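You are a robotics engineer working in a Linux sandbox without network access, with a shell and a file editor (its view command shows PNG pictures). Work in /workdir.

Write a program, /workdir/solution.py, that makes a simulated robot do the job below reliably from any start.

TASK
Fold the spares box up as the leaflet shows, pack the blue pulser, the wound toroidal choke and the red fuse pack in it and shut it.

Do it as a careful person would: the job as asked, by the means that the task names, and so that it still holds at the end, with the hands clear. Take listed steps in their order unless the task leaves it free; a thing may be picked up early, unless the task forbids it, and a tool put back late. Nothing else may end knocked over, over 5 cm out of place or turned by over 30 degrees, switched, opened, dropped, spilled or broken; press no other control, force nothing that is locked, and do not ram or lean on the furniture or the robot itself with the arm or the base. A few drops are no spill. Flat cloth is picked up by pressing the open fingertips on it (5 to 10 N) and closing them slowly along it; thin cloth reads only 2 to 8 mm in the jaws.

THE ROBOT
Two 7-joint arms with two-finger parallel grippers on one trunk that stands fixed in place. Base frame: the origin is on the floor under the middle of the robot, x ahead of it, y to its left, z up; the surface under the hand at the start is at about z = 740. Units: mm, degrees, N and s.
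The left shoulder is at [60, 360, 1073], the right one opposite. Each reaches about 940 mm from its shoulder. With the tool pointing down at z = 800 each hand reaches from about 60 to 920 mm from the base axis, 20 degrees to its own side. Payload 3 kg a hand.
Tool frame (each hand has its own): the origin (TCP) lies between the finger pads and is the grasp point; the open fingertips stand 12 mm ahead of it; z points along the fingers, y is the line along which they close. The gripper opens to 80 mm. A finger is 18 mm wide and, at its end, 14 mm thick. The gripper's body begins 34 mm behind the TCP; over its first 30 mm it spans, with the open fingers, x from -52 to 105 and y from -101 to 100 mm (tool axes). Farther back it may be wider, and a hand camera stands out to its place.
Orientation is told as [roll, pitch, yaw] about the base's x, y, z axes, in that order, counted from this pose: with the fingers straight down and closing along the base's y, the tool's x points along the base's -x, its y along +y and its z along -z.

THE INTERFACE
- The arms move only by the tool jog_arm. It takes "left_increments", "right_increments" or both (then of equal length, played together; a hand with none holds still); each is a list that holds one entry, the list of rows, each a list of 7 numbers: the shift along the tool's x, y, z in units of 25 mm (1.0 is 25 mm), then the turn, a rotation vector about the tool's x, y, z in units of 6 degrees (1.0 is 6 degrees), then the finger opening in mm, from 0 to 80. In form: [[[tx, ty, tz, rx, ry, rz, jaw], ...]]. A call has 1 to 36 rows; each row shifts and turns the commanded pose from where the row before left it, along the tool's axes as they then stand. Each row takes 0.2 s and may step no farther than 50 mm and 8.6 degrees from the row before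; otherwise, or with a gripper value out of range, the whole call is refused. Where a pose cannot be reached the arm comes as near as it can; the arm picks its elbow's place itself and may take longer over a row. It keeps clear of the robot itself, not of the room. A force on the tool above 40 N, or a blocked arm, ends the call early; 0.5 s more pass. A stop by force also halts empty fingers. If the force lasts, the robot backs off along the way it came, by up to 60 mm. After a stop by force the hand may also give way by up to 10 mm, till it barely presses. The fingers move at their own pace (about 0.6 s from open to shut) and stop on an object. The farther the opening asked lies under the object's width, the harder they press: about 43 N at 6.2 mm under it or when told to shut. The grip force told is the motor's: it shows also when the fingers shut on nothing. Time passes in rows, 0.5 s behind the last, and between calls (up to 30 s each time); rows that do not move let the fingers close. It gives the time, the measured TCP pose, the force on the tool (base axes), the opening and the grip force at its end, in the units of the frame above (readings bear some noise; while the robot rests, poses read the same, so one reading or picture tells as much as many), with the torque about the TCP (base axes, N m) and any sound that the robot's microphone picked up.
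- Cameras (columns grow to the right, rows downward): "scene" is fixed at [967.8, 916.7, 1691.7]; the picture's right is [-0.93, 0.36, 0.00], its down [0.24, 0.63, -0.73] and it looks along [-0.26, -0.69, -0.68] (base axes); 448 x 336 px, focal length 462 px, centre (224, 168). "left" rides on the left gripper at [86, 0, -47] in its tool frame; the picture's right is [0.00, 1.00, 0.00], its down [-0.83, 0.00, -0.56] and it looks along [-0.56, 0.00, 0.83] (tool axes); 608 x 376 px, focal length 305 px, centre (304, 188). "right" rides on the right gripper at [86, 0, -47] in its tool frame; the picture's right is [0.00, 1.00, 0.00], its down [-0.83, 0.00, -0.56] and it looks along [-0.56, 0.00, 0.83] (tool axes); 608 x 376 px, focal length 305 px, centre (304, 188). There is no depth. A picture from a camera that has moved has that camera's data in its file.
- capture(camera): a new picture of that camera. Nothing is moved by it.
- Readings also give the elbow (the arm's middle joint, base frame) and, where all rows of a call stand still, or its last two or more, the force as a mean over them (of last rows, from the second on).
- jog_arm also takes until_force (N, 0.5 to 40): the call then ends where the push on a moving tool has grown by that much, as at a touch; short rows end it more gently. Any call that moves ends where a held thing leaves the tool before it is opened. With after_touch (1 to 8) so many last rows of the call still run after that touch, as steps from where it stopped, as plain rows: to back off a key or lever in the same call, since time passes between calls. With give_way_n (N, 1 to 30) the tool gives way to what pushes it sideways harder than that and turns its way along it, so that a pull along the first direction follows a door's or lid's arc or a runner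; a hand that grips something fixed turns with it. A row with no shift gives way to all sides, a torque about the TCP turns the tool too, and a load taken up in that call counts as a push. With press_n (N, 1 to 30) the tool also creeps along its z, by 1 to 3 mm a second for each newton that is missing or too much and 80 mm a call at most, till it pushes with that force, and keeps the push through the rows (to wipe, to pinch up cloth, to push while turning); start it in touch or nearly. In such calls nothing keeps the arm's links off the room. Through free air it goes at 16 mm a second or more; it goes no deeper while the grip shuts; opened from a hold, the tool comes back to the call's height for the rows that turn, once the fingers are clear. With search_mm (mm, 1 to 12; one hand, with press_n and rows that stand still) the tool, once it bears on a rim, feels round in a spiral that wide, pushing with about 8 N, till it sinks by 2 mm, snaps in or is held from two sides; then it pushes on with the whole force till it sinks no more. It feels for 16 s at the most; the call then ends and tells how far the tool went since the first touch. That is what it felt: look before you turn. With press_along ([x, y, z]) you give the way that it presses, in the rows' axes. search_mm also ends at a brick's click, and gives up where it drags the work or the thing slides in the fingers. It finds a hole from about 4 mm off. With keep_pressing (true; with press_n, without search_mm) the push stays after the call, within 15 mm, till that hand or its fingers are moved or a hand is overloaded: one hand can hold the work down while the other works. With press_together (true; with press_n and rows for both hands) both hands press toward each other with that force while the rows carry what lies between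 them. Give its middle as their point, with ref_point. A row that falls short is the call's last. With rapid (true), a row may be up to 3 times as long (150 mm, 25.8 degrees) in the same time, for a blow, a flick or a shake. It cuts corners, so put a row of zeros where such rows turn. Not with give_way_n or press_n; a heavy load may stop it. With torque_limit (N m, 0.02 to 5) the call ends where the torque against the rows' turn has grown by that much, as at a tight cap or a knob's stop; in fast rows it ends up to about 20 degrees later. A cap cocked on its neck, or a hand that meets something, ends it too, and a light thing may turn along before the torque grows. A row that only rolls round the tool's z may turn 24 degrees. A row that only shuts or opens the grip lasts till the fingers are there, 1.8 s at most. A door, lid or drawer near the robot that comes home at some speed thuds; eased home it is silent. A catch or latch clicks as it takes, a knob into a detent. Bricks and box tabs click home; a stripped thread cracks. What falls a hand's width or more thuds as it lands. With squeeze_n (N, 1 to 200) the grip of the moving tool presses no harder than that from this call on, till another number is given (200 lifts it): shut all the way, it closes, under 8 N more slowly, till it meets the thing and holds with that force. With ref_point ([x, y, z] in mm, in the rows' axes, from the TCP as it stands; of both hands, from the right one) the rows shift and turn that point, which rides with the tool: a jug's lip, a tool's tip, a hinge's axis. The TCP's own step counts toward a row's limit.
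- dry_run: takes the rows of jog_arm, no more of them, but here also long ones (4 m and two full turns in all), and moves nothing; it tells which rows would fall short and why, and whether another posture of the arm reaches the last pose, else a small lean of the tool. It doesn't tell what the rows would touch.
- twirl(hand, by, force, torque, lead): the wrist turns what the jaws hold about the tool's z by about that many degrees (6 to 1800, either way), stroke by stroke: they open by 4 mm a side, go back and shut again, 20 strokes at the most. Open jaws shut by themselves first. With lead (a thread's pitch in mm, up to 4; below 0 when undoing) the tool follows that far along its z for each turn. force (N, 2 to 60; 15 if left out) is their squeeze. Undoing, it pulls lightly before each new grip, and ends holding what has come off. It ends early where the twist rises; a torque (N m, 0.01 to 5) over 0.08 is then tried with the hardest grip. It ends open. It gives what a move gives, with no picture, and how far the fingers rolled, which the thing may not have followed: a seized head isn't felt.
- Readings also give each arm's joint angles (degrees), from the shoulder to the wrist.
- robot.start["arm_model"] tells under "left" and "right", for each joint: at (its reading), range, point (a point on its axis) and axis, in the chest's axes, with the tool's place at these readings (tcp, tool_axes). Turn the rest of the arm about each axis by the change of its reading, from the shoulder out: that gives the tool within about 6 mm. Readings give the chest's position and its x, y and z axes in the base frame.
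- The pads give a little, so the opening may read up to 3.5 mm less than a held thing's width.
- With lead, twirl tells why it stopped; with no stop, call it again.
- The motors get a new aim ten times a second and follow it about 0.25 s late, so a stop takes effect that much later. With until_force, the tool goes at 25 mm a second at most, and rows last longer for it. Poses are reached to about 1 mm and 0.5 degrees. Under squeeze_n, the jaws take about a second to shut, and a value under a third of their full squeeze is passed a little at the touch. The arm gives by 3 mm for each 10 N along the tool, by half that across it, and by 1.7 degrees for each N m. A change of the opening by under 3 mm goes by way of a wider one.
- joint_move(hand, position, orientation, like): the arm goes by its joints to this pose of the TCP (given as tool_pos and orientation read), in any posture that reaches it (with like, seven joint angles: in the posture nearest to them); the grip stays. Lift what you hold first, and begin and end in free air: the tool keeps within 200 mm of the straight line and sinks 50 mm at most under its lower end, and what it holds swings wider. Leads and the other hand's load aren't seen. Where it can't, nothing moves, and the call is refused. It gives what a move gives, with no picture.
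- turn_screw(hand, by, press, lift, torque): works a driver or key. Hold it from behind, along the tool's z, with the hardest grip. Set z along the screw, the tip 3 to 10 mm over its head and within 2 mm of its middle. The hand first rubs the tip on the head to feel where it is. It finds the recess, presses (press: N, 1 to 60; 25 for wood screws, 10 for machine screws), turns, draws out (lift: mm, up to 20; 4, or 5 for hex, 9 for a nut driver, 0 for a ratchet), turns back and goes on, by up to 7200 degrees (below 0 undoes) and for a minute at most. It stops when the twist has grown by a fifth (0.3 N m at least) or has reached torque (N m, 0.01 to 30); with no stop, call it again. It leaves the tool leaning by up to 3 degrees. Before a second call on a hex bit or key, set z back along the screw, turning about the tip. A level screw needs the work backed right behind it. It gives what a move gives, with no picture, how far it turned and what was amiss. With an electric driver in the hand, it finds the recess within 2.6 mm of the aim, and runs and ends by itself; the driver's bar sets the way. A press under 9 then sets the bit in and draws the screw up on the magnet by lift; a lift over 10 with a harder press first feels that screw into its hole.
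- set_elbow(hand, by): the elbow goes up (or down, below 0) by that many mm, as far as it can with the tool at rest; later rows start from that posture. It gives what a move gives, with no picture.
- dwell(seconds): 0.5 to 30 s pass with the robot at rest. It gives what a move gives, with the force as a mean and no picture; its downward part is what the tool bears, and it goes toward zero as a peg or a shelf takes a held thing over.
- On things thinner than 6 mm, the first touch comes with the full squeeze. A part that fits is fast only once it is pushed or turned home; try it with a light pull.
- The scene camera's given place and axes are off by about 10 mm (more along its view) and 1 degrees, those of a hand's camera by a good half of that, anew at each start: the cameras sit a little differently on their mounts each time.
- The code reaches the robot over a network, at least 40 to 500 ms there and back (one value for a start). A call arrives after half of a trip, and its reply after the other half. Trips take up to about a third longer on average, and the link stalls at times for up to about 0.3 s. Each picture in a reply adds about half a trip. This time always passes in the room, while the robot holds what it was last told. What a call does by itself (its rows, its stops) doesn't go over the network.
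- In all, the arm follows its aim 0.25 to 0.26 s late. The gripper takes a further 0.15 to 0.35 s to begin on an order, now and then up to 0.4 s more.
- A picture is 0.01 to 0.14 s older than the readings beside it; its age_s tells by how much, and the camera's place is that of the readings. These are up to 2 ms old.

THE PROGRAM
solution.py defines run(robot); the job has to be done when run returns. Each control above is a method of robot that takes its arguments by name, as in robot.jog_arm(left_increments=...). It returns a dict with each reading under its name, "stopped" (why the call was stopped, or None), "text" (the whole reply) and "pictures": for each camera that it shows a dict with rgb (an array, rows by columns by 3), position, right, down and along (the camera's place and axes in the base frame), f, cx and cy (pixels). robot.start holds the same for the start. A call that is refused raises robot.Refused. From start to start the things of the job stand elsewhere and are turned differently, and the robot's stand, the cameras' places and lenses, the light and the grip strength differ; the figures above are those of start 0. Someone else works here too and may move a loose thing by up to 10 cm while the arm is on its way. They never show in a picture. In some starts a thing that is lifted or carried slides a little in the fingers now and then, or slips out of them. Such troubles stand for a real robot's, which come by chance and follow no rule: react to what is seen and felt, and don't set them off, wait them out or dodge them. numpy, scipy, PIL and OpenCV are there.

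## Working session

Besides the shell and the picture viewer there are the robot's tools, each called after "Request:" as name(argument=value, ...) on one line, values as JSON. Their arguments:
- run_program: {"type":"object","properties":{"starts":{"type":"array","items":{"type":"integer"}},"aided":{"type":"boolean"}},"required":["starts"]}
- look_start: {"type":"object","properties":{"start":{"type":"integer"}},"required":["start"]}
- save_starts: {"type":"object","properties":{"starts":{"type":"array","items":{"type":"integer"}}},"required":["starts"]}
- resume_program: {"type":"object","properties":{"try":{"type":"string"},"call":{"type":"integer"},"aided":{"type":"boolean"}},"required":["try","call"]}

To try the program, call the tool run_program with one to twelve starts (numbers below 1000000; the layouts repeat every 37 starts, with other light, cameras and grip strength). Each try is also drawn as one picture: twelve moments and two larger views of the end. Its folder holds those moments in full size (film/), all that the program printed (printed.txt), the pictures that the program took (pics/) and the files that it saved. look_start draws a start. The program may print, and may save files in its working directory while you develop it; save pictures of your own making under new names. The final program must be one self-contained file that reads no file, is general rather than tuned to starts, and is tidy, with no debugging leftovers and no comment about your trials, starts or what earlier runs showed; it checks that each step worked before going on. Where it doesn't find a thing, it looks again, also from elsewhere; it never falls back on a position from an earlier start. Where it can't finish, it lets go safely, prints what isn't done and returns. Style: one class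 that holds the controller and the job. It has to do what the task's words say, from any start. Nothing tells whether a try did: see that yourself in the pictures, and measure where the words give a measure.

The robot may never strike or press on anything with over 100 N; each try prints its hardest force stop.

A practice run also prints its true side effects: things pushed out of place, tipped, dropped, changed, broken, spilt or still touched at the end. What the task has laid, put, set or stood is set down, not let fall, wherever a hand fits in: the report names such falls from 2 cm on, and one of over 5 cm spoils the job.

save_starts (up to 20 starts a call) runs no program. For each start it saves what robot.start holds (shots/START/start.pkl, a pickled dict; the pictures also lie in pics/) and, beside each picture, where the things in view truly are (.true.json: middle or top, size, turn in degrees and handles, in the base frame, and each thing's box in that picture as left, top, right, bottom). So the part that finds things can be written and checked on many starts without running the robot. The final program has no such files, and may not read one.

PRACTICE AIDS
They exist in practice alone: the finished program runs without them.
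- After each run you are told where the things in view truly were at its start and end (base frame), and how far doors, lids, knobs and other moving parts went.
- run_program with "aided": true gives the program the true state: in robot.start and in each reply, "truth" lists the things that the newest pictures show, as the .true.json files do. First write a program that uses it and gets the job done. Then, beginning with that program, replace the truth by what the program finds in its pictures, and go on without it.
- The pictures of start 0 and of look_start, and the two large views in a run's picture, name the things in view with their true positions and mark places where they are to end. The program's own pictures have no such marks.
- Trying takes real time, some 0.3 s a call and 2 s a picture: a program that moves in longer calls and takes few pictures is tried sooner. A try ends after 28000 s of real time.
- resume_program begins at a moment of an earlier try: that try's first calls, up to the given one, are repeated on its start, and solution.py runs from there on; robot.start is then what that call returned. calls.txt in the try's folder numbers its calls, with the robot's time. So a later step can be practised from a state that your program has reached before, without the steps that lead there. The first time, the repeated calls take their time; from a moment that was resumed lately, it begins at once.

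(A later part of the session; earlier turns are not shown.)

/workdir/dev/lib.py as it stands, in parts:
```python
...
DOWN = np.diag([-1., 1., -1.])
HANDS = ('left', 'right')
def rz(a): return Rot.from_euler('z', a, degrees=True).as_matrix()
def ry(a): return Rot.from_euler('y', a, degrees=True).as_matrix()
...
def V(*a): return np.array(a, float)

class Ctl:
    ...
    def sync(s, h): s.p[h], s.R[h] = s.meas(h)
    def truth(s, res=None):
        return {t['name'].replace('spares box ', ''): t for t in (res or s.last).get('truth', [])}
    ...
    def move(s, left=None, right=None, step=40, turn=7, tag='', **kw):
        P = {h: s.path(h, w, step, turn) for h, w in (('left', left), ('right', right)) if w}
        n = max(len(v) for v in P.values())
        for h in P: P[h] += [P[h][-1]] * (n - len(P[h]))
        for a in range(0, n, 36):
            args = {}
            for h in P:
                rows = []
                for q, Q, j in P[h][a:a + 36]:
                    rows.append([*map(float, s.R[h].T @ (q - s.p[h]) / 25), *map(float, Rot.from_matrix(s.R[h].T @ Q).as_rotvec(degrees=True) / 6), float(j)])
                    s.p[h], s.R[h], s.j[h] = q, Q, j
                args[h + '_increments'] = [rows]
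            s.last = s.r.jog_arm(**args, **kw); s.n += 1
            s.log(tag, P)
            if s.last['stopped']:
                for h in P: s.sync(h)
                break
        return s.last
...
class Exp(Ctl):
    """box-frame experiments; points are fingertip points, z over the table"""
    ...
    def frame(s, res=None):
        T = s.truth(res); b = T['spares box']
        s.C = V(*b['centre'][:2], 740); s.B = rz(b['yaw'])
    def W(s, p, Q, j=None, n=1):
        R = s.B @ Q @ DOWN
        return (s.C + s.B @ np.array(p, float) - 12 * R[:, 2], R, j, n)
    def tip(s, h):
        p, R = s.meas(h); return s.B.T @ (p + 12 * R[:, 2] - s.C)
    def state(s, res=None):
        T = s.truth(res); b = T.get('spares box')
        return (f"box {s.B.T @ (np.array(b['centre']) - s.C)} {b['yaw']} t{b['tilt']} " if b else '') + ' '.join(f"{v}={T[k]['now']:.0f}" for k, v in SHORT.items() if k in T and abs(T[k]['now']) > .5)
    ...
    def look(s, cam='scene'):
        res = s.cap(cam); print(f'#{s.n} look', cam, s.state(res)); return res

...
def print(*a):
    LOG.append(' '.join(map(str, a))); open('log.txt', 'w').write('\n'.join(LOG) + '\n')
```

```bash
cd /workdir; cat > dev/e5.py <<'EOF'
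def run(robot):
    c = Exp(robot, (505.3, -14.2), -90.4); W = c.W
    QR = ry(20) @ rz(180)
    c.move(right=[W((140, 0, 250), QR, 60)], left=[W((-150, 0, 250), rz(0), 50)])
    c.move(right=[W((110, 0, 25), ry(10) @ rz(180))], left=[W((-150, 0, 20), rz(0))])
    c.move(right=[W((110, 0, -3), ry(10) @ rz(180), n=8)])
    c.log = lambda *a: None
    # name, orientation, jaw, leading tip edge in tool axes, height of that edge
    var = [('x0', rz(0), 50, V(-9, 0, 0), 0), ('x5', ry(-4), 50, V(-9, 0, 0), 1.25), ('x0shut', rz(0), 0, V(-9, 0, 0), 0),
           ('out0', rz(90), 80, V(0, -54, 0), 0), ('outshut', rz(90), 0, V(0, -14, 0), 0), ('pad4', ry(-4) @ rz(90), 70, V(0, 35, 0), 1)]
    for name, Q, j, off, h in var:
        o = Q @ DOWN @ off
        def P(x, z, n=1): return W(V(x, 0, z + h) - o, Q, j, n)
        c.move(left=[(c.p['left'] + V(0, 0, 15),), P(-136, 25)])
        for d in (1.5, 3):
            c.move(left=[P(-135, 8, 2), P(-135, 0, 3), P(-129.8 + d, 0, 3), P(-129.8 + d, 0, 1)])
            def rep(): return f"edge={c.tip('left') + o} F={c.B.T @ c.last['left_force']} LS={c.truth()['left side']['now']} "
            t = rep()
            c.move(left=[P(-129.3 + d, 10, 3)]); t += rep()
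            print(name, d, t, c.state(), 'meet' in c.last['text'])
            c.move(left=[P(-136, 10, 2)])
EOF
cat dev/lib.py dev/e5.py > solution.py
```

```text
(no output)
```

Request:
run_program(starts=[4], aided=true)

```text
start 4: the program ran to its end; ended at 77 s after 45 calls; force stops 1, the hardest at 40 N; side effects: kitbox right side is still touched; picture: runs/013_start4/film.png
truly, at the start (base frame, mm): spares box middle [505.0, -14.0, 741.0], turned -90.0 degrees; blue pulser middle [556.0, -195.0, 750.0], turned -71.0 degrees; spares box inside top [507.0, -14.0, 743.0], turned -90.0 degrees; wound toroidal choke middle [652.0, -195.0, 750.0], turned 15.0 degrees; red fuse pack middle [365.0, -227.0, 750.0], turned -136.0 degrees; leaflet middle [515.0, -393.0, 873.0], turned 176.0 degrees; spares box left side middle [506.0, 92.0, 741.0], turned to 0.0 degrees (shut 90.0, open 0.0); spares box front wall middle [402.0, -13.0, 741.0], turned to -0.0 degrees (shut 90.0, open 0.0); spares box left front ear middle [401.0, 92.0, 741.0], turned to -0.0 degrees (shut 90.0, open 0.0); spares box wall top middle [375.0, -13.0, 741.0], turned to -0.0 degrees (shut 90.0, open 0.0); spares box back wall middle [609.0, -15.0, 741.0], turned to -0.0 degrees (shut 90.0, open 0.0); spares box left back ear middle [609.0, 91.0, 741.0], turned to 0.0 degrees (shut 90.0, open 0.0); spares box inner wall middle [348.0, -13.0, 741.0], turned to 0.0 degrees (shut 90.0, open 0.0); spares box right side middle [505.0, -120.0, 741.0], turned to 0.0 degrees (shut 90.0, open 0.0); spares box right front ear middle [400.0, -119.0, 741.0], turned to -0.0 degrees (shut 90.0, open 0.0); spares box right back ear middle [607.0, -120.0, 741.0], turned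 to 0.0 degrees (shut 90.0, open 0.0)
truly, at the end (base frame, mm): spares box middle [506.0, -17.0, 741.0], turned -90.0 degrees; blue pulser middle [556.0, -195.0, 750.0], turned -71.0 degrees; spares box inside top [508.0, -17.0, 743.0], turned -90.0 degrees; wound toroidal choke middle [652.0, -195.0, 750.0], turned 15.0 degrees; spares box right side middle [506.0, -123.0, 741.0], turned to -0.0 degrees (shut 90.0, open 0.0); spares box left side middle [506.0, 89.0, 742.0], turned to 0.1 degrees (shut 90.0, open 0.0); spares box right back ear middle [609.0, -123.0, 742.0], turned to 0.2 degrees (shut 90.0, open 0.0); spares box left back ear middle [609.0, 88.0, 742.0], turned to 0.0 degrees (shut 90.0, open 0.0); spares box right front ear middle [401.0, -123.0, 742.0], turned to 0.2 degrees (shut 90.0, open 0.0); spares box left front ear middle [402.0, 88.0, 742.0], turned to -0.0 degrees (shut 90.0, open 0.0); spares box back wall middle [610.0, -17.0, 741.0], turned to 0.0 degrees (shut 90.0, open 0.0); spares box front wall middle [403.0, -17.0, 742.0], turned to 0.0 degrees (shut 90.0, open 0.0); spares box wall top middle [376.0, -17.0, 742.0], turned to -0.0 degrees (shut 90.0, open 0.0); spares box inner wall middle [349.0, -17.0, 742.0], turned to -0.0 degrees (shut 90.0, open 0.0); spares box right lid wing middle [711.0, -113.0, 742.0], turned to 0.1 degrees (shut 90.0, open 0.0); spares box left lid wing middle [711.0, 78.0, 742.0], turned to 0.0 degrees (shut 90.0, open 0.0)
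truly, parts that move: spares box left side turns from 90 (shut) to 0 (open) degrees: 0 at the start, 0 to 0.3 on the way, 0.1 at the end; spares box front wall turns from 90 (shut) to 0 (open) degrees: -0 at the start, -0 to 0.1 on the way, 0 at the end; spares box left front ear turns from 90 (shut) to 0 (open) degrees: -0 at the start, -0 to -0 on the way, -0 at the end; spares box wall top turns from 90 (shut) to 0 (open) degrees: -0 at the start, -0 to -0 on the way, -0 at the end; spares box back wall turns from 90 (shut) to 0 (open) degrees: -0 at the start, -0 to 0.7 on the way, 0 at the end; spares box left back ear turns from 90 (shut) to 0 (open) degrees: 0 at the start, 0 to 0 on the way, 0 at the end; spares box inner wall turns from 90 (shut) to 0 (open) degrees: 0 at the start, 0 to 0 on the way, -0 at the end; spares box right side turns from 90 (shut) to 0 (open) degrees: 0 at the start, -0.1 to 2 on the way, -0 at the end
```

```bash
cd /workdir; dev/L
```

```text
#1 t=3.5 | l [-149.7 -0.7 249.7] e=[0.3 -0.7 -0.3] F=[-0.5 -0.3 -0.2] w=49.9 | r [141.1 0.4 249.6] e=[1.1 0.4 -0.4] F=[-0.8 1. -0.4] w=60.0 | box [-0.2 -0.3 1.] -90.0 t0 
#2 t=5.3 | l [-149.5 -1.4 19.5] e=[0.5 -1.4 -0.5] F=[1. 0.6 0.6] w=49.9 | r [111.9 2.2 25.6] e=[1.9 2.2 0.6] F=[0.9 0. 0.4] w=60.0 | box [-0.2 -0.3 1.] -90.0 t0 
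#3 t=7.6 | r [109.4 1. 4.4] e=[-0.6 1. 7.4] F=[1.6 -3.4 16.4] w=60.3 | box [-0.2 0.7 1.] -90.0 t0 
x0 1.5 edge=[-130. -0.1 0.2] F=[-1.9 1.1 2.3] LS=-0.0 edge=[-128. -1.2 10.1] F=[0.7 0.9 0.4] LS=0.1 box [-0.2 0.7 1.] -90.0 t0 False
x0 3 edge=[-129.1 0.6 0.2] F=[-5.9 -0.7 4.] LS=-0.0 edge=[-127.8 -0.4 9.6] F=[0.5 0.5 -0.6] LS=0.1 box [-0.2 0.7 1.] -90.0 t0 False
x5 1.5 edge=[-129.7 -0.7 1.7] F=[-2.6 0.6 2.9] LS=0.1 edge=[-128.1 -0.1 12.] F=[0.2 0. -0.4] LS=0.1 box [-0.2 0.7 1.] -90.0 t0 False
x5 3 edge=[-129.5 0.5 1.6] F=[-6.9 -0.1 6.] LS=0.1 edge=[-128.9 0.3 9.5] F=[-4.6 0.4 -0.8] LS=0.2 box [-0.2 0.7 5.] -90.0 t2 RS=2 BW=1 False
x0shut 1.5 edge=[-129.3 -1.2 0.4] F=[-1. -1.2 1.7] LS=0.1 edge=[-128.3 -1.5 9.3] F=[0.2 -0.3 -0.6] LS=0.1 box [-0.2 0.7 1.] -90.0 t0 False
x0shut 3 edge=[-129.1 0.8 0.1] F=[-7.1 -0.1 6.6] LS=0.1 edge=[-128.8 0.2 7.9] F=[-6.9 0.5 0.8] LS=0.1 box [0.8 0.7 4.] -90.0 t2 RS=2 BW=1 False
out0 1.5 edge=[-130.1 -0.5 0.1] F=[-3.3 -2.3 5.5] LS=0.1 edge=[-129.2 -0.4 8.1] F=[0.2 -0.1 -0.1] LS=0.2 box [-0.2 0.7 4.] -90.0 t2 RS=2 BW=1 False
out0 3 edge=[-128.8 -0.6 0.2] F=[-3. -2.2 6.] LS=0.2 edge=[-128.6 -0.6 7.9] F=[-5. 0.7 -0.2] LS=0.2 box [-0.2 0.7 4.] -90.0 t2 RS=2 BW=1 False
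outshut 1.5 edge=[-131.2 0.2 0.4] F=[-5.9 -1. 6.2] LS=0.3 edge=[-129.3 -0.6 8.] F=[0.7 -0.5 0.4] LS=0.3 box [-0.2 0.7 1.] -90.0 t0 False
outshut 3 edge=[-135.8 -0.1 0.4] F=[-2.1 1.1 0.3] LS=0.3 edge=[-125.6 -0.6 9.3] F=[-0.1 0.8 0.3] LS=0.3 box [0.8 0.7 2.] -90.0 t0 False
pad4 1.5 edge=[-129. 0.1 0.7] F=[-1.7 -0.8 2.5] LS=0.2 edge=[-126.9 -0.6 11.] F=[1.1 0.1 0.6] LS=0.2 box [0.8 0.7 2.] -90.0 t0 False
pad4 3 edge=[-127.9 0.5 0.9] F=[-2.8 0.3 0.1] LS=0.1 edge=[-126.8 0.8 10.9] F=[0. -0.4 -0.3] LS=0.1 box [2.8 0.7 2.] -90.0 t0 False
```

```bash
cd /workdir; cat > dev/e6.py <<'EOF'
def run(robot):
    c = Exp(robot, (505.3, -14.2), -90.4); W = c.W
    H = {-1: 'left', 1: 'right'}
    def Q(s, t=0): return ry(s * t) @ rz(90 + 90 * s)
    def mv(s, w, **k): return c.move(**{H[s]: w}, **k)
    c.move(right=[W((120, 0, 250), Q(1, 15), 40)], left=[W((-150, 0, 250), Q(-1), 40)])
    Y = -20
    for s in (-1, 1):
        c.move(**{H[-s]: [W((-s * 30, Y, 60), Q(-s, 10), n=5), W((-s * 30, Y, 15), Q(-s, 10), n=3), W((-s * 30, Y, -4), Q(-s, 10), n=5)],
                  H[s]: [W((s * 145, Y, 60), Q(s), n=5), W((s * 145, Y, 15), Q(s), n=3)]})
        r = 48.3
        def arc(a, d, h): A = np.radians(a); return W((s * (90.5 - d + r * np.cos(A)), Y, max(.4, (r - d) * np.sin(A) - h)), Q(s))
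        for k in range(3):
            mv(s, [W((s * 143, Y, 5), Q(s), n=3), W((s * 142, Y, .4), Q(s), n=3)] + [arc(a, 4.5 - a / 25, 3 * k) for a in (0, 0, 0, 6, 12, 18, 24, 30, 36, 42)])
            if s * (c.B.T @ c.last[H[s] + '_force'])[0] > 2 and k: break
            mv(s, [W((s * 145, Y, 28), Q(s), n=2)])
        mv(s, [arc(a, 2, 3 * k + (a - 42) / 3) for a in (50, 58, 66, 74, 74, 74, 74)])
        mv(s, [W((s * 138, Y, 25), Q(s), n=3)])
    c.frame()
    c.move(left=[W((-30, Y, 60), Q(-1, 10), n=2), W((-140, Y, 60), Q(-1, 5), n=4)], right=[W((138, Y, 25), Q(1, 5))])
    def both(pts, **k): c.move(**{H[s]: [W((s * x, y, z), Q(s, t), n=n) for x, y, z, t, n in pts] for s in (-1, 1)}, **k)
    both([(138, Y, 12, 5, 3), (125, Y, 14, 10, 2), (112, Y, 24, 15, 2), (95, Y, 30, 20, 2)])
    both([(75, Y, 34, 20, 3), (60, Y, 31, 20, 3)])
    both([(50, Y, 24, 20, 3), (48, Y, 19, 20, 3), (48, Y, 19, 20, 25)])
    c.look()
    both([(55, Y, 35, 20, 2), (80, Y, 45, 20, 2), (115, Y, 45, 15, 2), (125, Y, 90, 0, 3)])
    c.look('left')
EOF
cat dev/lib.py dev/e6.py > solution.py
```

```text
(no output)
```

Request:
run_program(starts=[4], aided=true)

```text
start 4: the program ran to its end; ended at 61 s after 26 calls; force stops 2, the hardest at 40 N; side effects: none; picture: runs/014_start4/film.png
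truly, at the start (base frame, mm): spares box middle [505.0, -14.0, 741.0], turned -90.0 degrees; blue pulser middle [556.0, -195.0, 750.0], turned -71.0 degrees; spares box inside top [507.0, -14.0, 743.0], turned -90.0 degrees; wound toroidal choke middle [652.0, -195.0, 750.0], turned 15.0 degrees; red fuse pack middle [365.0, -227.0, 750.0], turned -136.0 degrees; leaflet middle [515.0, -393.0, 873.0], turned 176.0 degrees; spares box left side middle [506.0, 92.0, 741.0], turned to 0.0 degrees (shut 90.0, open 0.0); spares box front wall middle [402.0, -13.0, 741.0], turned to -0.0 degrees (shut 90.0, open 0.0); spares box left front ear middle [401.0, 92.0, 741.0], turned to -0.0 degrees (shut 90.0, open 0.0); spares box wall top middle [375.0, -13.0, 741.0], turned to -0.0 degrees (shut 90.0, open 0.0); spares box back wall middle [609.0, -15.0, 741.0], turned to -0.0 degrees (shut 90.0, open 0.0); spares box left back ear middle [609.0, 91.0, 741.0], turned to 0.0 degrees (shut 90.0, open 0.0); spares box inner wall middle [348.0, -13.0, 741.0], turned to 0.0 degrees (shut 90.0, open 0.0); spares box right side middle [505.0, -120.0, 741.0], turned to 0.0 degrees (shut 90.0, open 0.0); spares box right front ear middle [400.0, -119.0, 741.0], turned to -0.0 degrees (shut 90.0, open 0.0); spares box right back ear middle [607.0, -120.0, 741.0], turned to 0.0 degrees (shut 90.0, open 0.0)
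truly, at the end (base frame, mm): spares box middle [507.0, -17.0, 741.0], turned -90.0 degrees; blue pulser middle [556.0, -195.0, 750.0], turned -71.0 degrees; spares box inside top [509.0, -17.0, 743.0], turned -90.0 degrees; wound toroidal choke middle [652.0, -195.0, 750.0], turned 15.0 degrees; red fuse pack middle [365.0, -227.0, 750.0], turned -136.0 degrees; spares box left side middle [507.0, 89.0, 743.0], turned to 3.5 degrees (shut 90.0, open 0.0); spares box right side middle [507.0, -123.0, 742.0], turned to 0.0 degrees (shut 90.0, open 0.0); spares box left front ear middle [402.0, 89.0, 743.0], turned to -0.0 degrees (shut 90.0, open 0.0); spares box right front ear middle [402.0, -122.0, 742.0], turned to 0.0 degrees (shut 90.0, open 0.0); spares box left back ear middle [610.0, 88.0, 743.0], turned to 0.0 degrees (shut 90.0, open 0.0); spares box right back ear middle [609.0, -123.0, 742.0], turned to 0.0 degrees (shut 90.0, open 0.0); spares box front wall middle [404.0, -17.0, 742.0], turned to 0.0 degrees (shut 90.0, open 0.0); spares box wall top middle [376.0, -17.0, 742.0], turned to -0.0 degrees (shut 90.0, open 0.0); spares box back wall middle [610.0, -17.0, 741.0], turned to 0.0 degrees (shut 90.0, open 0.0); spares box inner wall middle [349.0, -17.0, 742.0], turned to -0.0 degrees (shut 90.0, open 0.0); leaflet middle [515.0, -393.0, 873.0], turned 176.0 degrees
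truly, parts that move: spares box left side turns from 90 (shut) to 0 (open) degrees: 0 at the start, 0 to 3.5 on the way, 3.5 at the end; spares box front wall turns from 90 (shut) to 0 (open) degrees: -0 at the start, -0 to -0 on the way, 0 at the end; spares box left front ear turns from 90 (shut) to 0 (open) degrees: -0 at the start, -0 to -0 on the way, -0 at the end; spares box wall top turns from 90 (shut) to 0 (open) degrees: -0 at the start, -0 to -0 on the way, -0 at the end; spares box back wall turns from 90 (shut) to 0 (open) degrees: -0 at the start, -0 to 0.1 on the way, 0 at the end; spares box left back ear turns from 90 (shut) to 0 (open) degrees: 0 at the start, 0 to 0 on the way, 0 at the end; spares box inner wall turns from 90 (shut) to 0 (open) degrees: 0 at the start, 0 to 0 on the way, -0 at the end; spares box right side turns from 90 (shut) to 0 (open) degrees: 0 at the start, 0 to 0 on the way, 0 at the end
```

```bash
cd /workdir; dev/L
```

```text
#1 t=3.4 | l [-150.2 -0.2 248.8] e=[-0.2 -0.2 -1.2] F=[-0.6 -0. -0.5] w=39.9 | r [119.2 1.1 248.6] e=[-0.8 1.2 -1.4] F=[-0.9 1.2 -0.6] w=40.0 | box [-0.2 -0.3 1.] -90.0 t0 
#2 t=6.9 | l [-145.9 -21.2 14.7] e=[-0.9 -1.2 -0.3] F=[0.4 0.6 0.2] w=39.9 | r [30.5 -19.3 4.5] e=[0.6 0.7 8.5] F=[4.1 -7. 21.9] w=39.7 | box [-0.2 -0.3 1.] -90.0 t0 
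#3 t=10.8 | l [-124.6 -21. 30.9] e=[-1. -1.1 0.5] F=[-0.5 1.7 -0.9] w=39.9 | box [-0.2 0.7 1.] -90.0 t0 LS=3
#4 t=11.9 | l [-145.9 -20.1 27.7] e=[-0.9 -0.1 -0.3] F=[0.6 0.6 0.1] w=39.9 | box [-0.2 0.7 1.] -90.0 t0 LS=3
#5 t=14.2 | l [-138.9 -19.7 0.3] e=[-15.3 0.3 -27.1] F=[0.1 0.6 -0.2] w=39.9 | box [-0.2 0.7 1.] -90.0 t0 LS=3 // stopped in row 8 (left hand): the force on the tool passed its limit at 40 N (the readings are from after the stop); the commanded pose is now the mea
#6 t=15.3 | l [-144.3 -20.3 27.7] e=[0.7 -0.3 -0.3] F=[0.1 0.4 -0.8] w=39.9 | box [-0.2 0.7 1.] -90.0 t0 LS=3
#7 t=17.7 | l [-136.5 -18.7 0.7] e=[-12.9 1.3 -23.7] F=[-0.5 -0.2 0.7] w=39.9 | box [2.8 0.7 1.] -90.0 t0 LS=4 // stopped in row 9 (left hand): the force on the tool passed its limit at 40 N (the readings are from after the stop); the commanded pose is now the mea
#8 t=19.0 | l [-143.9 -20.5 27.1] e=[1.1 -0.5 -0.9] F=[0.1 0. 0.3] w=39.9 | box [2.8 0.7 1.] -90.0 t0 LS=4
#9 t=21.4 | l [-103.6 -20.2 27.7] e=[-1.7 -0.2 -0.1] F=[-0.2 -0.6 0.] w=39.9 | box [1.8 1.7 2.] -90.0 t0 LS=4
#10 t=22.7 | l [-138.8 -21.7 25.8] e=[-0.8 -1.8 0.8] F=[0.1 -0.2 -0.2] w=39.9 | box [1.8 1.7 1.] -90.0 t0 LS=4
#11 t=26.0 | l [-30.8 -19.9 4.3] e=[-0.8 0.1 8.3] F=[-5. -4.6 21.3] w=40.2 | r [146.4 -21. 23.8] e=[1.5 -1. 8.8] F=[-0.7 -1.1 -0.2] w=39.9 | box [2.8 1.7 1.] -90.0 t0 LS=4
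#12 t=29.9 | r [124.3 -19.4 40.5] e=[0.8 0.6 10.1] F=[0.2 0. -0.4] w=39.9 | box [2.8 1.7 1.] -90.0 t0 LS=4
#13 t=31.0 | r [144.7 -19.6 37.3] e=[-0.3 0.4 9.3] F=[-0.9 -0. 0.2] w=39.9 | box [2.8 1.7 1.] -90.0 t0 LS=4
#14 t=34.9 | r [123.9 -19.5 36.6] e=[0.4 0.5 9.2] F=[-0.8 -0.6 0.1] w=39.9 | box [2.8 1.7 1.] -90.0 t0 LS=4
#15 t=36.0 | r [144.3 -18.5 36.7] e=[-0.7 1.5 8.7] F=[-0.4 -0.3 -1.] w=39.9 | box [2.8 1.7 1.] -90.0 t0 LS=4
#16 t=40.0 | r [123.9 -19.9 34.] e=[0.4 0.1 9.6] F=[-0.2 0.3 -0.9] w=39.9 | box [2.8 1.7 1.] -90.0 t0 LS=4
#17 t=41.1 | r [145.3 -20.2 38.3] e=[0.3 -0.2 10.3] F=[-0.1 0.6 0.2] w=39.9 | box [2.8 1.7 1.] -90.0 t0 LS=4
#18 t=43.2 | r [102.3 -18. 36.9] e=[0.5 2. 9.1] F=[1.1 0.4 -0.3] w=39.9 | box [2.8 1.7 1.] -90.0 t0 LS=4
#19 t=44.5 | r [139.1 -19.5 34.4] e=[1.1 0.5 9.4] F=[-1.3 -0.6 -0.2] w=39.9 | box [2.8 1.7 1.] -90.0 t0 LS=4
#20 t=46.6 | l [-138.5 -20.7 59.4] e=[1.5 -0.6 -0.6] F=[0.4 -0.8 -0.6] w=40.0 | r [138.6 -19.7 34.2] e=[0.7 0.3 9.2] F=[0.5 -0.3 -0.2] w=39.9 | box [0. 0. 1.] -90.0 t0 LS=4
#21 t=49.1 | l [-94.4 -19.3 28.] e=[0.6 0.7 -2.] F=[-0.3 1.5 -0.8] w=40.0 | r [94.2 -20. 39.8] e=[-0.8 0. 9.8] F=[-0.2 0.1 -0.4] w=39.9 | box [0. 0. 1.] -90.0 t0 LS=4
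#22 t=51.0 | l [-61.1 -19.4 30.8] e=[-1.1 0.6 -0.2] F=[0.1 -0.5 0.3] w=40.0 | r [61.2 -18.5 40.1] e=[1.2 1.5 9.1] F=[-0.1 0.3 0.3] w=39.9 | box [0. 0. 1.] -90.0 t0 LS=4
#23 t=57.9 | l [-48.8 -20.3 18.3] e=[-0.8 -0.3 -0.7] F=[0.9 0.5 -0.3] w=40.0 | r [47.4 -19. 28.2] e=[-0.6 1. 9.2] F=[0.8 -0.5 -0.4] w=39.9 | box [0. 0. 1.] -90.0 t0 LS=4
#24 look scene box [0. 0. 1.] -90.0 t0 LS=4
#25 t=60.8 | l [-127. -20.6 89.7] e=[-2. -0.6 -0.3] F=[-0.9 0.8 0.6] w=40.0 | r [127.2 -18.8 99.1] e=[2.2 1.2 9.1] F=[-0. -0.5 -0.8] w=39.9 | box [0. 0. 1.] -90.0 t0 LS=4
#26 look left box [0. 0. 1.] -90.0 t0 LS=4
```

```bash
cd /workdir; python3 - <<'EOF'
s=open('dev/lib.py').read()
s=s.replace("                for h in P: s.sync(h)\n","                for h in (HANDS if 'measured one' in s.last['stopped'] else P): s.sync(h)\n                if 'until_force' not in kw and getattr(s, 'strict', True): raise SystemExit\n")
open('dev/lib.py','w').write(s)
s=open('dev/e6.py').read()
s=s.replace("W((s * 142, Y, .4), Q(s), n=3)] + [arc(a, 4.5 - a / 25, 3 * k) for a in (0, 0, 0, 6, 12, 18, 24, 30, 36, 42)])","W((s * 142, Y, .4), Q(s), n=3), W((s * 133.8, Y, .4), Q(s), n=6)])\n            mv(s, [arc(a, 5 - a / 25, 2 * k) for a in (7, 14, 21, 28, 35, 42)])")
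s=s.replace("        mv(s, [W((s * 138, Y, 25), Q(s), n=3)])","        mv(s, [W((s * 138, Y, 25), Q(s), n=3)])\n        if c.truth()[H[s] + ' side']['now'] < 20: return")
open('dev/e6.py','w').write(s)
EOF
cat dev/lib.py dev/e6.py > solution.py
```

```text
(no output)
```

Request:
run_program(starts=[4], aided=true)

```text
start 4: the program ran to its end; ended at 47 s after 21 calls; force stops 0; side effects: kitbox is still touched; picture: runs/015_start4/film.png
truly, at the start (base frame, mm): spares box middle [505.0, -14.0, 741.0], turned -90.0 degrees; blue pulser middle [556.0, -195.0, 750.0], turned -71.0 degrees; spares box inside top [507.0, -14.0, 743.0], turned -90.0 degrees; wound toroidal choke middle [652.0, -195.0, 750.0], turned 15.0 degrees; red fuse pack middle [365.0, -227.0, 750.0], turned -136.0 degrees; leaflet middle [515.0, -393.0, 873.0], turned 176.0 degrees; spares box left side middle [506.0, 92.0, 741.0], turned to 0.0 degrees (shut 90.0, open 0.0); spares box front wall middle [402.0, -13.0, 741.0], turned to -0.0 degrees (shut 90.0, open 0.0); spares box left front ear middle [401.0, 92.0, 741.0], turned to -0.0 degrees (shut 90.0, open 0.0); spares box wall top middle [375.0, -13.0, 741.0], turned to -0.0 degrees (shut 90.0, open 0.0); spares box back wall middle [609.0, -15.0, 741.0], turned to -0.0 degrees (shut 90.0, open 0.0); spares box left back ear middle [609.0, 91.0, 741.0], turned to 0.0 degrees (shut 90.0, open 0.0); spares box inner wall middle [348.0, -13.0, 741.0], turned to 0.0 degrees (shut 90.0, open 0.0); spares box right side middle [505.0, -120.0, 741.0], turned to 0.0 degrees (shut 90.0, open 0.0); spares box right front ear middle [400.0, -119.0, 741.0], turned to -0.0 degrees (shut 90.0, open 0.0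); spares box right back ear middle [607.0, -120.0, 741.0], turned to 0.0 degrees (shut 90.0, open 0.0)
truly, at the end (base frame, mm): spares box middle [507.0, -27.0, 741.0], turned -89.0 degrees; blue pulser middle [556.0, -195.0, 750.0], turned -71.0 degrees; spares box inside top [509.0, -27.0, 743.0], turned -89.0 degrees; wound toroidal choke middle [652.0, -195.0, 750.0], turned 15.0 degrees; spares box right side middle [509.0, -132.0, 741.0], turned to -0.0 degrees (shut 90.0, open 0.0); spares box left side middle [506.0, 74.0, 756.0], turned to 36.9 degrees (shut 90.0, open 0.0); spares box right front ear middle [404.0, -134.0, 742.0], turned to 0.1 degrees (shut 90.0, open 0.0); spares box front wall middle [404.0, -28.0, 742.0], turned to 0.2 degrees (shut 90.0, open 0.0); spares box left front ear middle [401.0, 72.0, 756.0], turned to 0.0 degrees (shut 90.0, open 0.0); spares box wall top middle [377.0, -29.0, 742.0], turned to 0.1 degrees (shut 90.0, open 0.0); spares box back wall middle [611.0, -25.0, 741.0], turned to 0.1 degrees (shut 90.0, open 0.0); spares box right back ear middle [612.0, -131.0, 742.0], turned to 0.1 degrees (shut 90.0, open 0.0); spares box left back ear middle [609.0, 75.0, 756.0], turned to 0.0 degrees (shut 90.0, open 0.0); spares box inner wall middle [350.0, -29.0, 742.0], turned to 0.1 degrees (shut 90.0, open 0.0); spares box lid middle [709.0, -24.0, 742.0], turned to -0.0 degrees (shut 90.0, open 0.0); spares box left lid wing middle [710.0, 72.0, 741.0], turned to 0.0 degrees (shut 90.0, open 0.0)
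truly, parts that move: spares box left side turns from 90 (shut) to 0 (open) degrees: 0 at the start, 0 to 75.1 on the way, 36.9 at the end; spares box front wall turns from 90 (shut) to 0 (open) degrees: -0 at the start, -0 to 0.2 on the way, 0.2 at the end; spares box left front ear turns from 90 (shut) to 0 (open) degrees: -0 at the start, -0 to -0 on the way, 0 at the end; spares box wall top turns from 90 (shut) to 0 (open) degrees: -0 at the start, -0 to 0.1 on the way, 0.1 at the end; spares box back wall turns from 90 (shut) to 0 (open) degrees: -0 at the start, -0 to 0.1 on the way, 0.1 at the end; spares box left back ear turns from 90 (shut) to 0 (open) degrees: 0 at the start, 0 to 0 on the way, 0 at the end; spares box inner wall turns from 90 (shut) to 0 (open) degrees: 0 at the start, 0 to 0.1 on the way, 0.1 at the end; spares box right side turns from 90 (shut) to 0 (open) degrees: 0 at the start, 0 to 0.1 on the way, -0 at the end
```

```bash
cd /workdir; dev/L | tail -n +3
```

```text
#3 t=10.0 | l [-138.2 -20.3 0.3] e=[-4.4 -0.3 -0.1] F=[-9.5 0.3 1.5] w=39.8 | box [-0.2 0.7 1.] -90.0 t0 
#4 t=12.1 | l [-122.8 -20.2 30.1] e=[0.3 -0.3 0.] F=[-0.9 -0.4 0.4] w=40.1 | box [0.8 0.7 1.] -90.0 t0 LS=10
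#5 t=13.2 | l [-144.6 -22.7 28.5] e=[0.5 -2.7 0.5] F=[-0.6 -0.1 0.1] w=40.1 | box [0.8 0.7 1.] -90.0 t0 LS=10
#6 t=16.3 | l [-136.7 -21.1 0.6] e=[-2.9 -1.1 0.2] F=[-7.9 1.9 0.9] w=40.1 | box [0.8 0.7 1.] -90.0 t0 LS=10
#7 t=18.2 | l [-124.4 -21. 26.1] e=[-1.3 -1. -2.] F=[-6.1 0.1 -0.6] w=39.8 | box [0.8 0.7 1.] -90.0 t0 LS=45
#8 t=20.6 | l [-103.3 -19.8 30.7] e=[-1.5 0.2 -0.1] F=[-3.8 -0. 3.] w=40.1 | box [0.8 0.7 1.] -90.0 t0 LS=75
#9 t=22.0 | l [-139.4 -20.8 25.3] e=[-1.4 -0.8 0.3] F=[-0.2 -0.4 -0.2] w=40.1 | box [0.8 0.7 1.] -90.0 t0 LS=37
#10 t=25.3 | l [-30.3 -20.7 4.5] e=[-0.3 -0.7 8.5] F=[-4.3 -5.2 19.4] w=40.1 | r [144.6 -20.5 13.9] e=[-0.4 -0.5 -1.1] F=[0.7 0. 0.2] w=39.9 | box [11.8 1.8 1.] -89.0 t0 LS=37
#11 t=28.4 | r [135.1 -19.2 3.3] e=[1.3 0.8 2.9] F=[5.2 -0.8 8.2] w=39.9 | box [11.8 1.8 1.] -89.0 t0 LS=37
#12 t=30.4 | r [122.1 -19.4 31.1] e=[-0.9 0.6 1.] F=[0.7 -0.1 0.9] w=39.9 | box [12.8 1.8 1.] -89.0 t0 LS=37
#13 t=31.4 | r [143.5 -19.5 28.3] e=[-1.5 0.5 0.3] F=[-0. 0.5 0.1] w=39.9 | box [12.8 1.8 1.] -89.0 t0 LS=37
#14 t=34.6 | r [133.5 -18.9 3.3] e=[-0.3 1.1 2.9] F=[3.1 -0.7 5.] w=39.9 | box [12.8 1.8 1.] -89.0 t0 LS=37
#15 t=36.5 | r [121.4 -20.8 28.6] e=[-1.6 -0.9 0.5] F=[-0.3 0.7 0.7] w=39.9 | box [12.8 1.8 1.] -89.0 t0 LS=37
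#16 t=37.6 | r [144.6 -20.3 27.4] e=[-0.4 -0.3 -0.6] F=[-0.3 0.5 -0.1] w=39.9 | box [12.8 1.8 1.] -89.0 t0 LS=37
#17 t=40.8 | r [133.9 -19.6 3.2] e=[0.1 0.4 2.8] F=[4.4 1.3 5.] w=39.7 | box [12.8 1.8 1.] -89.0 t0 LS=37
#18 t=42.6 | r [122.6 -20. 25.8] e=[-0.4 -0. -0.3] F=[0.2 -0.6 -0.3] w=39.9 | box [12.8 1.8 1.] -89.0 t0 LS=37
#19 t=43.7 | r [144.2 -20.2 28.3] e=[-0.8 -0.2 0.3] F=[0.3 -0.2 -0.3] w=39.9 | box [12.8 1.8 1.] -89.0 t0 LS=37
#20 t=45.8 | r [102.4 -21.5 28.8] e=[0.6 -1.5 1.] F=[0.2 -0.6 -0.8] w=39.9 | box [12.8 1.8 1.] -89.0 t0 LS=37
#21 t=47.1 | r [136.6 -20.7 25.5] e=[-1.4 -0.7 0.5] F=[0.1 0.9 -1.2] w=39.9 | box [12.8 1.8 1.] -89.0 t0 LS=37
```

```bash
cd /workdir && ls && cat dev/lib.py && cat dev/e6.py && cat dev/tools.py && cat dev/sheet.py && cat dev/L
```

```text
dev
pics
runs
shots
solution.py
start0
import numpy as np, cv2, pickle, json
from scipy.spatial.transform import Rotation as Rot, Slerp
np.set_printoptions(precision=1, suppress=True, linewidth=200)
DOWN = np.diag([-1., 1., -1.])
HANDS = ('left', 'right')
def rz(a): return Rot.from_euler('z', a, degrees=True).as_matrix()
def ry(a): return Rot.from_euler('y', a, degrees=True).as_matrix()
def rx(a): return Rot.from_euler('x', a, degrees=True).as_matrix()
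def ori2R(o): return Rot.from_euler('xyz', o, degrees=True).as_matrix() @ DOWN
def R2ori(R): return Rot.from_matrix(R @ DOWN).as_euler('xyz', degrees=True)
def V(*a): return np.array(a, float)

class Ctl:
    def __init__(s, robot):
        s.r = robot; s.last = robot.start; s.n = 0
        s.p = {}; s.R = {}; s.j = {}
        for h in HANDS:
            s.sync(h); s.j[h] = float(np.clip(s.last[h + '_width'], 0, 80))
    def meas(s, h): return np.array(s.last[h + '_tool_pos']), ori2R(s.last[h + '_orientation'])
    def sync(s, h): s.p[h], s.R[h] = s.meas(h)
    def truth(s, res=None):
        return {t['name'].replace('spares box ', ''): t for t in (res or s.last).get('truth', [])}
    def path(s, h, wps, step=40, turn=7):
        p, R, j = s.p[h], s.R[h], s.j[h]; out = []
        for w in wps:
            q = p if w[0] is None else np.array(w[0], float)
            Q = R if len(w) < 2 or w[1] is None else w[1]
            j = j if len(w) < 3 or w[2] is None else w[2]
            rv = Rot.from_matrix(R.T @ Q).as_rotvec()
            n = max(1, int(np.ceil(max(np.linalg.norm(q - p) / step, np.degrees(np.linalg.norm(rv)) / turn) - 1e-6)))
            if len(w) > 3: n = max(n, w[3])
            for i in range(1, n + 1):
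                out.append((p + (q - p) * i / n, R @ Rot.from_rotvec(rv * i / n).as_matrix(), j))
            p, R = q, Q
        return out
    def move(s, left=None, right=None, step=40, turn=7, tag='', **kw):
        P = {h: s.path(h, w, step, turn) for h, w in (('left', left), ('right', right)) if w}
        n = max(len(v) for v in P.values())
        for h in P: P[h] += [P[h][-1]] * (n - len(P[h]))
        for a in range(0, n, 36):
            args = {}
            for h in P:
                rows = []
                for q, Q, j in P[h][a:a + 36]:
                    rows.append([*map(float, s.R[h].T @ (q - s.p[h]) / 25), *map(float, Rot.from_matrix(s.R[h].T @ Q).as_rotvec(degrees=True) / 6), float(j)])
                    s.p[h], s.R[h], s.j[h] = q, Q, j
                args[h + '_increments'] = [rows]
            s.last = s.r.jog_arm(**args, **kw); s.n += 1
            s.log(tag, P)
            if s.last['stopped']:
                for h in (HANDS if 'measured one' in s.last['stopped'] else P): s.sync(h)
                if 'until_force' not in kw and getattr(s, 'strict', True): raise SystemExit
                break
        return s.last
    def log(s, tag, hs=HANDS):
        L = s.last
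        t = f"#{s.n} {tag} t={L['time_s']}"
        for h in hs:
            p, R = s.meas(h)
            t += f" | {h[0]} p={p} e={p - s.p[h]} er={Rot.from_matrix(R @ s.R[h].T).as_rotvec(degrees=True)} F={L[h + '_force']} w={L[h + '_width']} g={L[h + '_finger_force']}"
        if L['stopped']: t += ' STOP ' + str(L['stopped'])
        print(t)
    def cap(s, cam):
        res = s.r.capture(camera=cam); s.n += 1
        return res

SHORT = {'left side': 'LS', 'right side': 'RS', 'left front ear': 'LF', 'right front ear': 'RF', 'left back ear': 'LB', 'right back ear': 'RB', 'front wall': 'FW', 'wall top': 'WT', 'inner wall': 'IW', 'back wall': 'BW', 'lid': 'LID', 'left lid wing': 'LW', 'right lid wing': 'RW', 'lid flap': 'FL'}
class Exp(Ctl):
    """box-frame experiments; points are fingertip points, z over the table"""
    def __init__(s, robot, C=None, yaw=None):
        super().__init__(robot)
        if C is None: s.frame()
        else: s.C = V(*C, 740); s.B = rz(yaw)
    def frame(s, res=None):
        T = s.truth(res); b = T['spares box']
        s.C = V(*b['centre'][:2], 740); s.B = rz(b['yaw'])
    def W(s, p, Q, j=None, n=1):
        R = s.B @ Q @ DOWN
        return (s.C + s.B @ np.array(p, float) - 12 * R[:, 2], R, j, n)
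    def tip(s, h):
        p, R = s.meas(h); return s.B.T @ (p + 12 * R[:, 2] - s.C)
    def state(s, res=None):
        T = s.truth(res); b = T.get('spares box')
        return (f"box {s.B.T @ (np.array(b['centre']) - s.C)} {b['yaw']} t{b['tilt']} " if b else '') + ' '.join(f"{v}={T[k]['now']:.0f}" for k, v in SHORT.items() if k in T and abs(T[k]['now']) > .5)
    def log(s, tag, hs=HANDS):
        L = s.last
        t = f"#{s.n} {tag} t={L['time_s']}"
        for h in hs:
            p, R = s.meas(h)
            t += f" | {h[0]} {s.tip(h)} e={s.B.T @ (p - s.p[h])} F={s.B.T @ L[h + '_force']} w={L[h + '_width']}"
        t += ' | ' + s.state()
        for l in L['text'].split('\n'):
            if not l.startswith(('time_s', 'left_', 'right_', 'chest', 'left joints', 'right joints', 'stops so')): t += " // " + (l[:14] + " touch" if "as much as was asked" in l else l[:150])
        print(t)
    def look(s, cam='scene'):
        res = s.cap(cam); print(f'#{s.n} look', cam, s.state(res)); return res

_print = print
LOG = []
def print(*a):
    LOG.append(' '.join(map(str, a))); open('log.txt', 'w').write('\n'.join(LOG) + '\n')
def run(robot):
    c = Exp(robot, (505.3, -14.2), -90.4); W = c.W
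    H = {-1: 'left', 1: 'right'}
    def Q(s, t=0): return ry(s * t) @ rz(90 + 90 * s)
    def mv(s, w, **k): return c.move(**{H[s]: w}, **k)
    c.move(right=[W((120, 0, 250), Q(1, 15), 40)], left=[W((-150, 0, 250), Q(-1), 40)])
    Y = -20
    for s in (-1, 1):
        c.move(**{H[-s]: [W((-s * 30, Y, 60), Q(-s, 10), n=5), W((-s * 30, Y, 15), Q(-s, 10), n=3), W((-s * 30, Y, -4), Q(-s, 10), n=5)],
                  H[s]: [W((s * 145, Y, 60), Q(s), n=5), W((s * 145, Y, 15), Q(s), n=3)]})
        r = 48.3
        def arc(a, d, h): A = np.radians(a); return W((s * (90.5 - d + r * np.cos(A)), Y, max(.4, (r - d) * np.sin(A) - h)), Q(s))
        for k in range(3):
            mv(s, [W((s * 143, Y, 5), Q(s), n=3), W((s * 142, Y, .4), Q(s), n=3), W((s * 133.8, Y, .4), Q(s), n=6)])
            mv(s, [arc(a, 5 - a / 25, 2 * k) for a in (7, 14, 21, 28, 35, 42)])
            if s * (c.B.T @ c.last[H[s] + '_force'])[0] > 2 and k: break
            mv(s, [W((s * 145, Y, 28), Q(s), n=2)])
        mv(s, [arc(a, 2, 3 * k + (a - 42) / 3) for a in (50, 58, 66, 74, 74, 74, 74)])
        mv(s, [W((s * 138, Y, 25), Q(s), n=3)])
        if c.truth()[H[s] + ' side']['now'] < 20: return
    c.frame()
    c.move(left=[W((-30, Y, 60), Q(-1, 10), n=2), W((-140, Y, 60), Q(-1, 5), n=4)], right=[W((138, Y, 25), Q(1, 5))])
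    def both(pts, **k): c.move(**{H[s]: [W((s * x, y, z), Q(s, t), n=n) for x, y, z, t, n in pts] for s in (-1, 1)}, **k)
    both([(138, Y, 12, 5, 3), (125, Y, 14, 10, 2), (112, Y, 24, 15, 2), (95, Y, 30, 20, 2)])
    both([(75, Y, 34, 20, 3), (60, Y, 31, 20, 3)])
    both([(50, Y, 24, 20, 3), (48, Y, 19, 20, 3), (48, Y, 19, 20, 25)])
    c.look()
    both([(55, Y, 35, 20, 2), (80, Y, 45, 20, 2), (115, Y, 45, 15, 2), (125, Y, 90, 0, 3)])
    c.look('left')
import numpy as np, cv2, json, os, pickle
from PIL import Image
def load(path):
    d=json.load(open(path.replace('.png','.json'))); d['rgb']=np.array(Image.open(path).convert('RGB')); return d
def proj(pic,P):
    d=np.asarray(P,float)-np.array(pic['position'])
    z=d@np.array(pic['along'])
    return np.stack([pic['cx']+pic['f']*(d@np.array(pic['right']))/z, pic['cy']+pic['f']*(d@np.array(pic['down']))/z],-1)
def truths(s):
    T={}
    for c in ['scene','left','right']:
        for t in json.load(open(f'/workdir/shots/{s}/pics/000_{c}.true.json'))['things']: T[t['name'].replace('spares box ','')]=t
    return T
STARTS=[s for s in range(200) if os.path.exists(f'/workdir/shots/{s}/start.pkl')]
import sys,glob,os
from PIL import Image, ImageDraw
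run=sorted(glob.glob('/workdir/runs/'+(sys.argv[1] if sys.argv[1]!='last' else '')+'*'))[-1]
fs=[f for f in sorted(glob.glob(run+'/pics/*.png')) if not os.path.basename(f).startswith('000')]
sel=sys.argv[2] if len(sys.argv)>2 else ':'
cols=int(sys.argv[3]) if len(sys.argv)>3 else 3
sc=float(sys.argv[4]) if len(sys.argv)>4 else 1
print(run,len(fs))
idx=list(range(len(fs)))
idx=[idx[int(i)] for i in sel.split(',')] if ':' not in sel else eval(f'idx[{sel}]')
w,h=int(608*sc),int(376*sc)
W=Image.new('RGB',(w*min(cols,len(idx)),h*((len(idx)+cols-1)//cols)))
for i,k in enumerate(idx):
    f=fs[k]; im=Image.open(f).convert('RGB')
    if 'scene' in f and len(sys.argv)>5:
        x,y,ww=map(int,sys.argv[5].split(',')); im=im.crop((x,y,x+ww,y+ww*376//608))
    im=im.resize((int(im.width*h/im.height),h),Image.LANCZOS)
    ImageDraw.Draw(im).text((3,3),f'{k} '+os.path.basename(f),fill=(255,0,255))
    W.paste(im,(w*(i%cols),h*(i//cols)))
W.save('/workdir/pics/a.png')
#!/bin/bash
d=$(ls -d /workdir/runs/* | tail -1); cat $(find $d -name log.txt) | sed 's/  */ /g; s/\[ /[/g; s/ \]/]/g'
```

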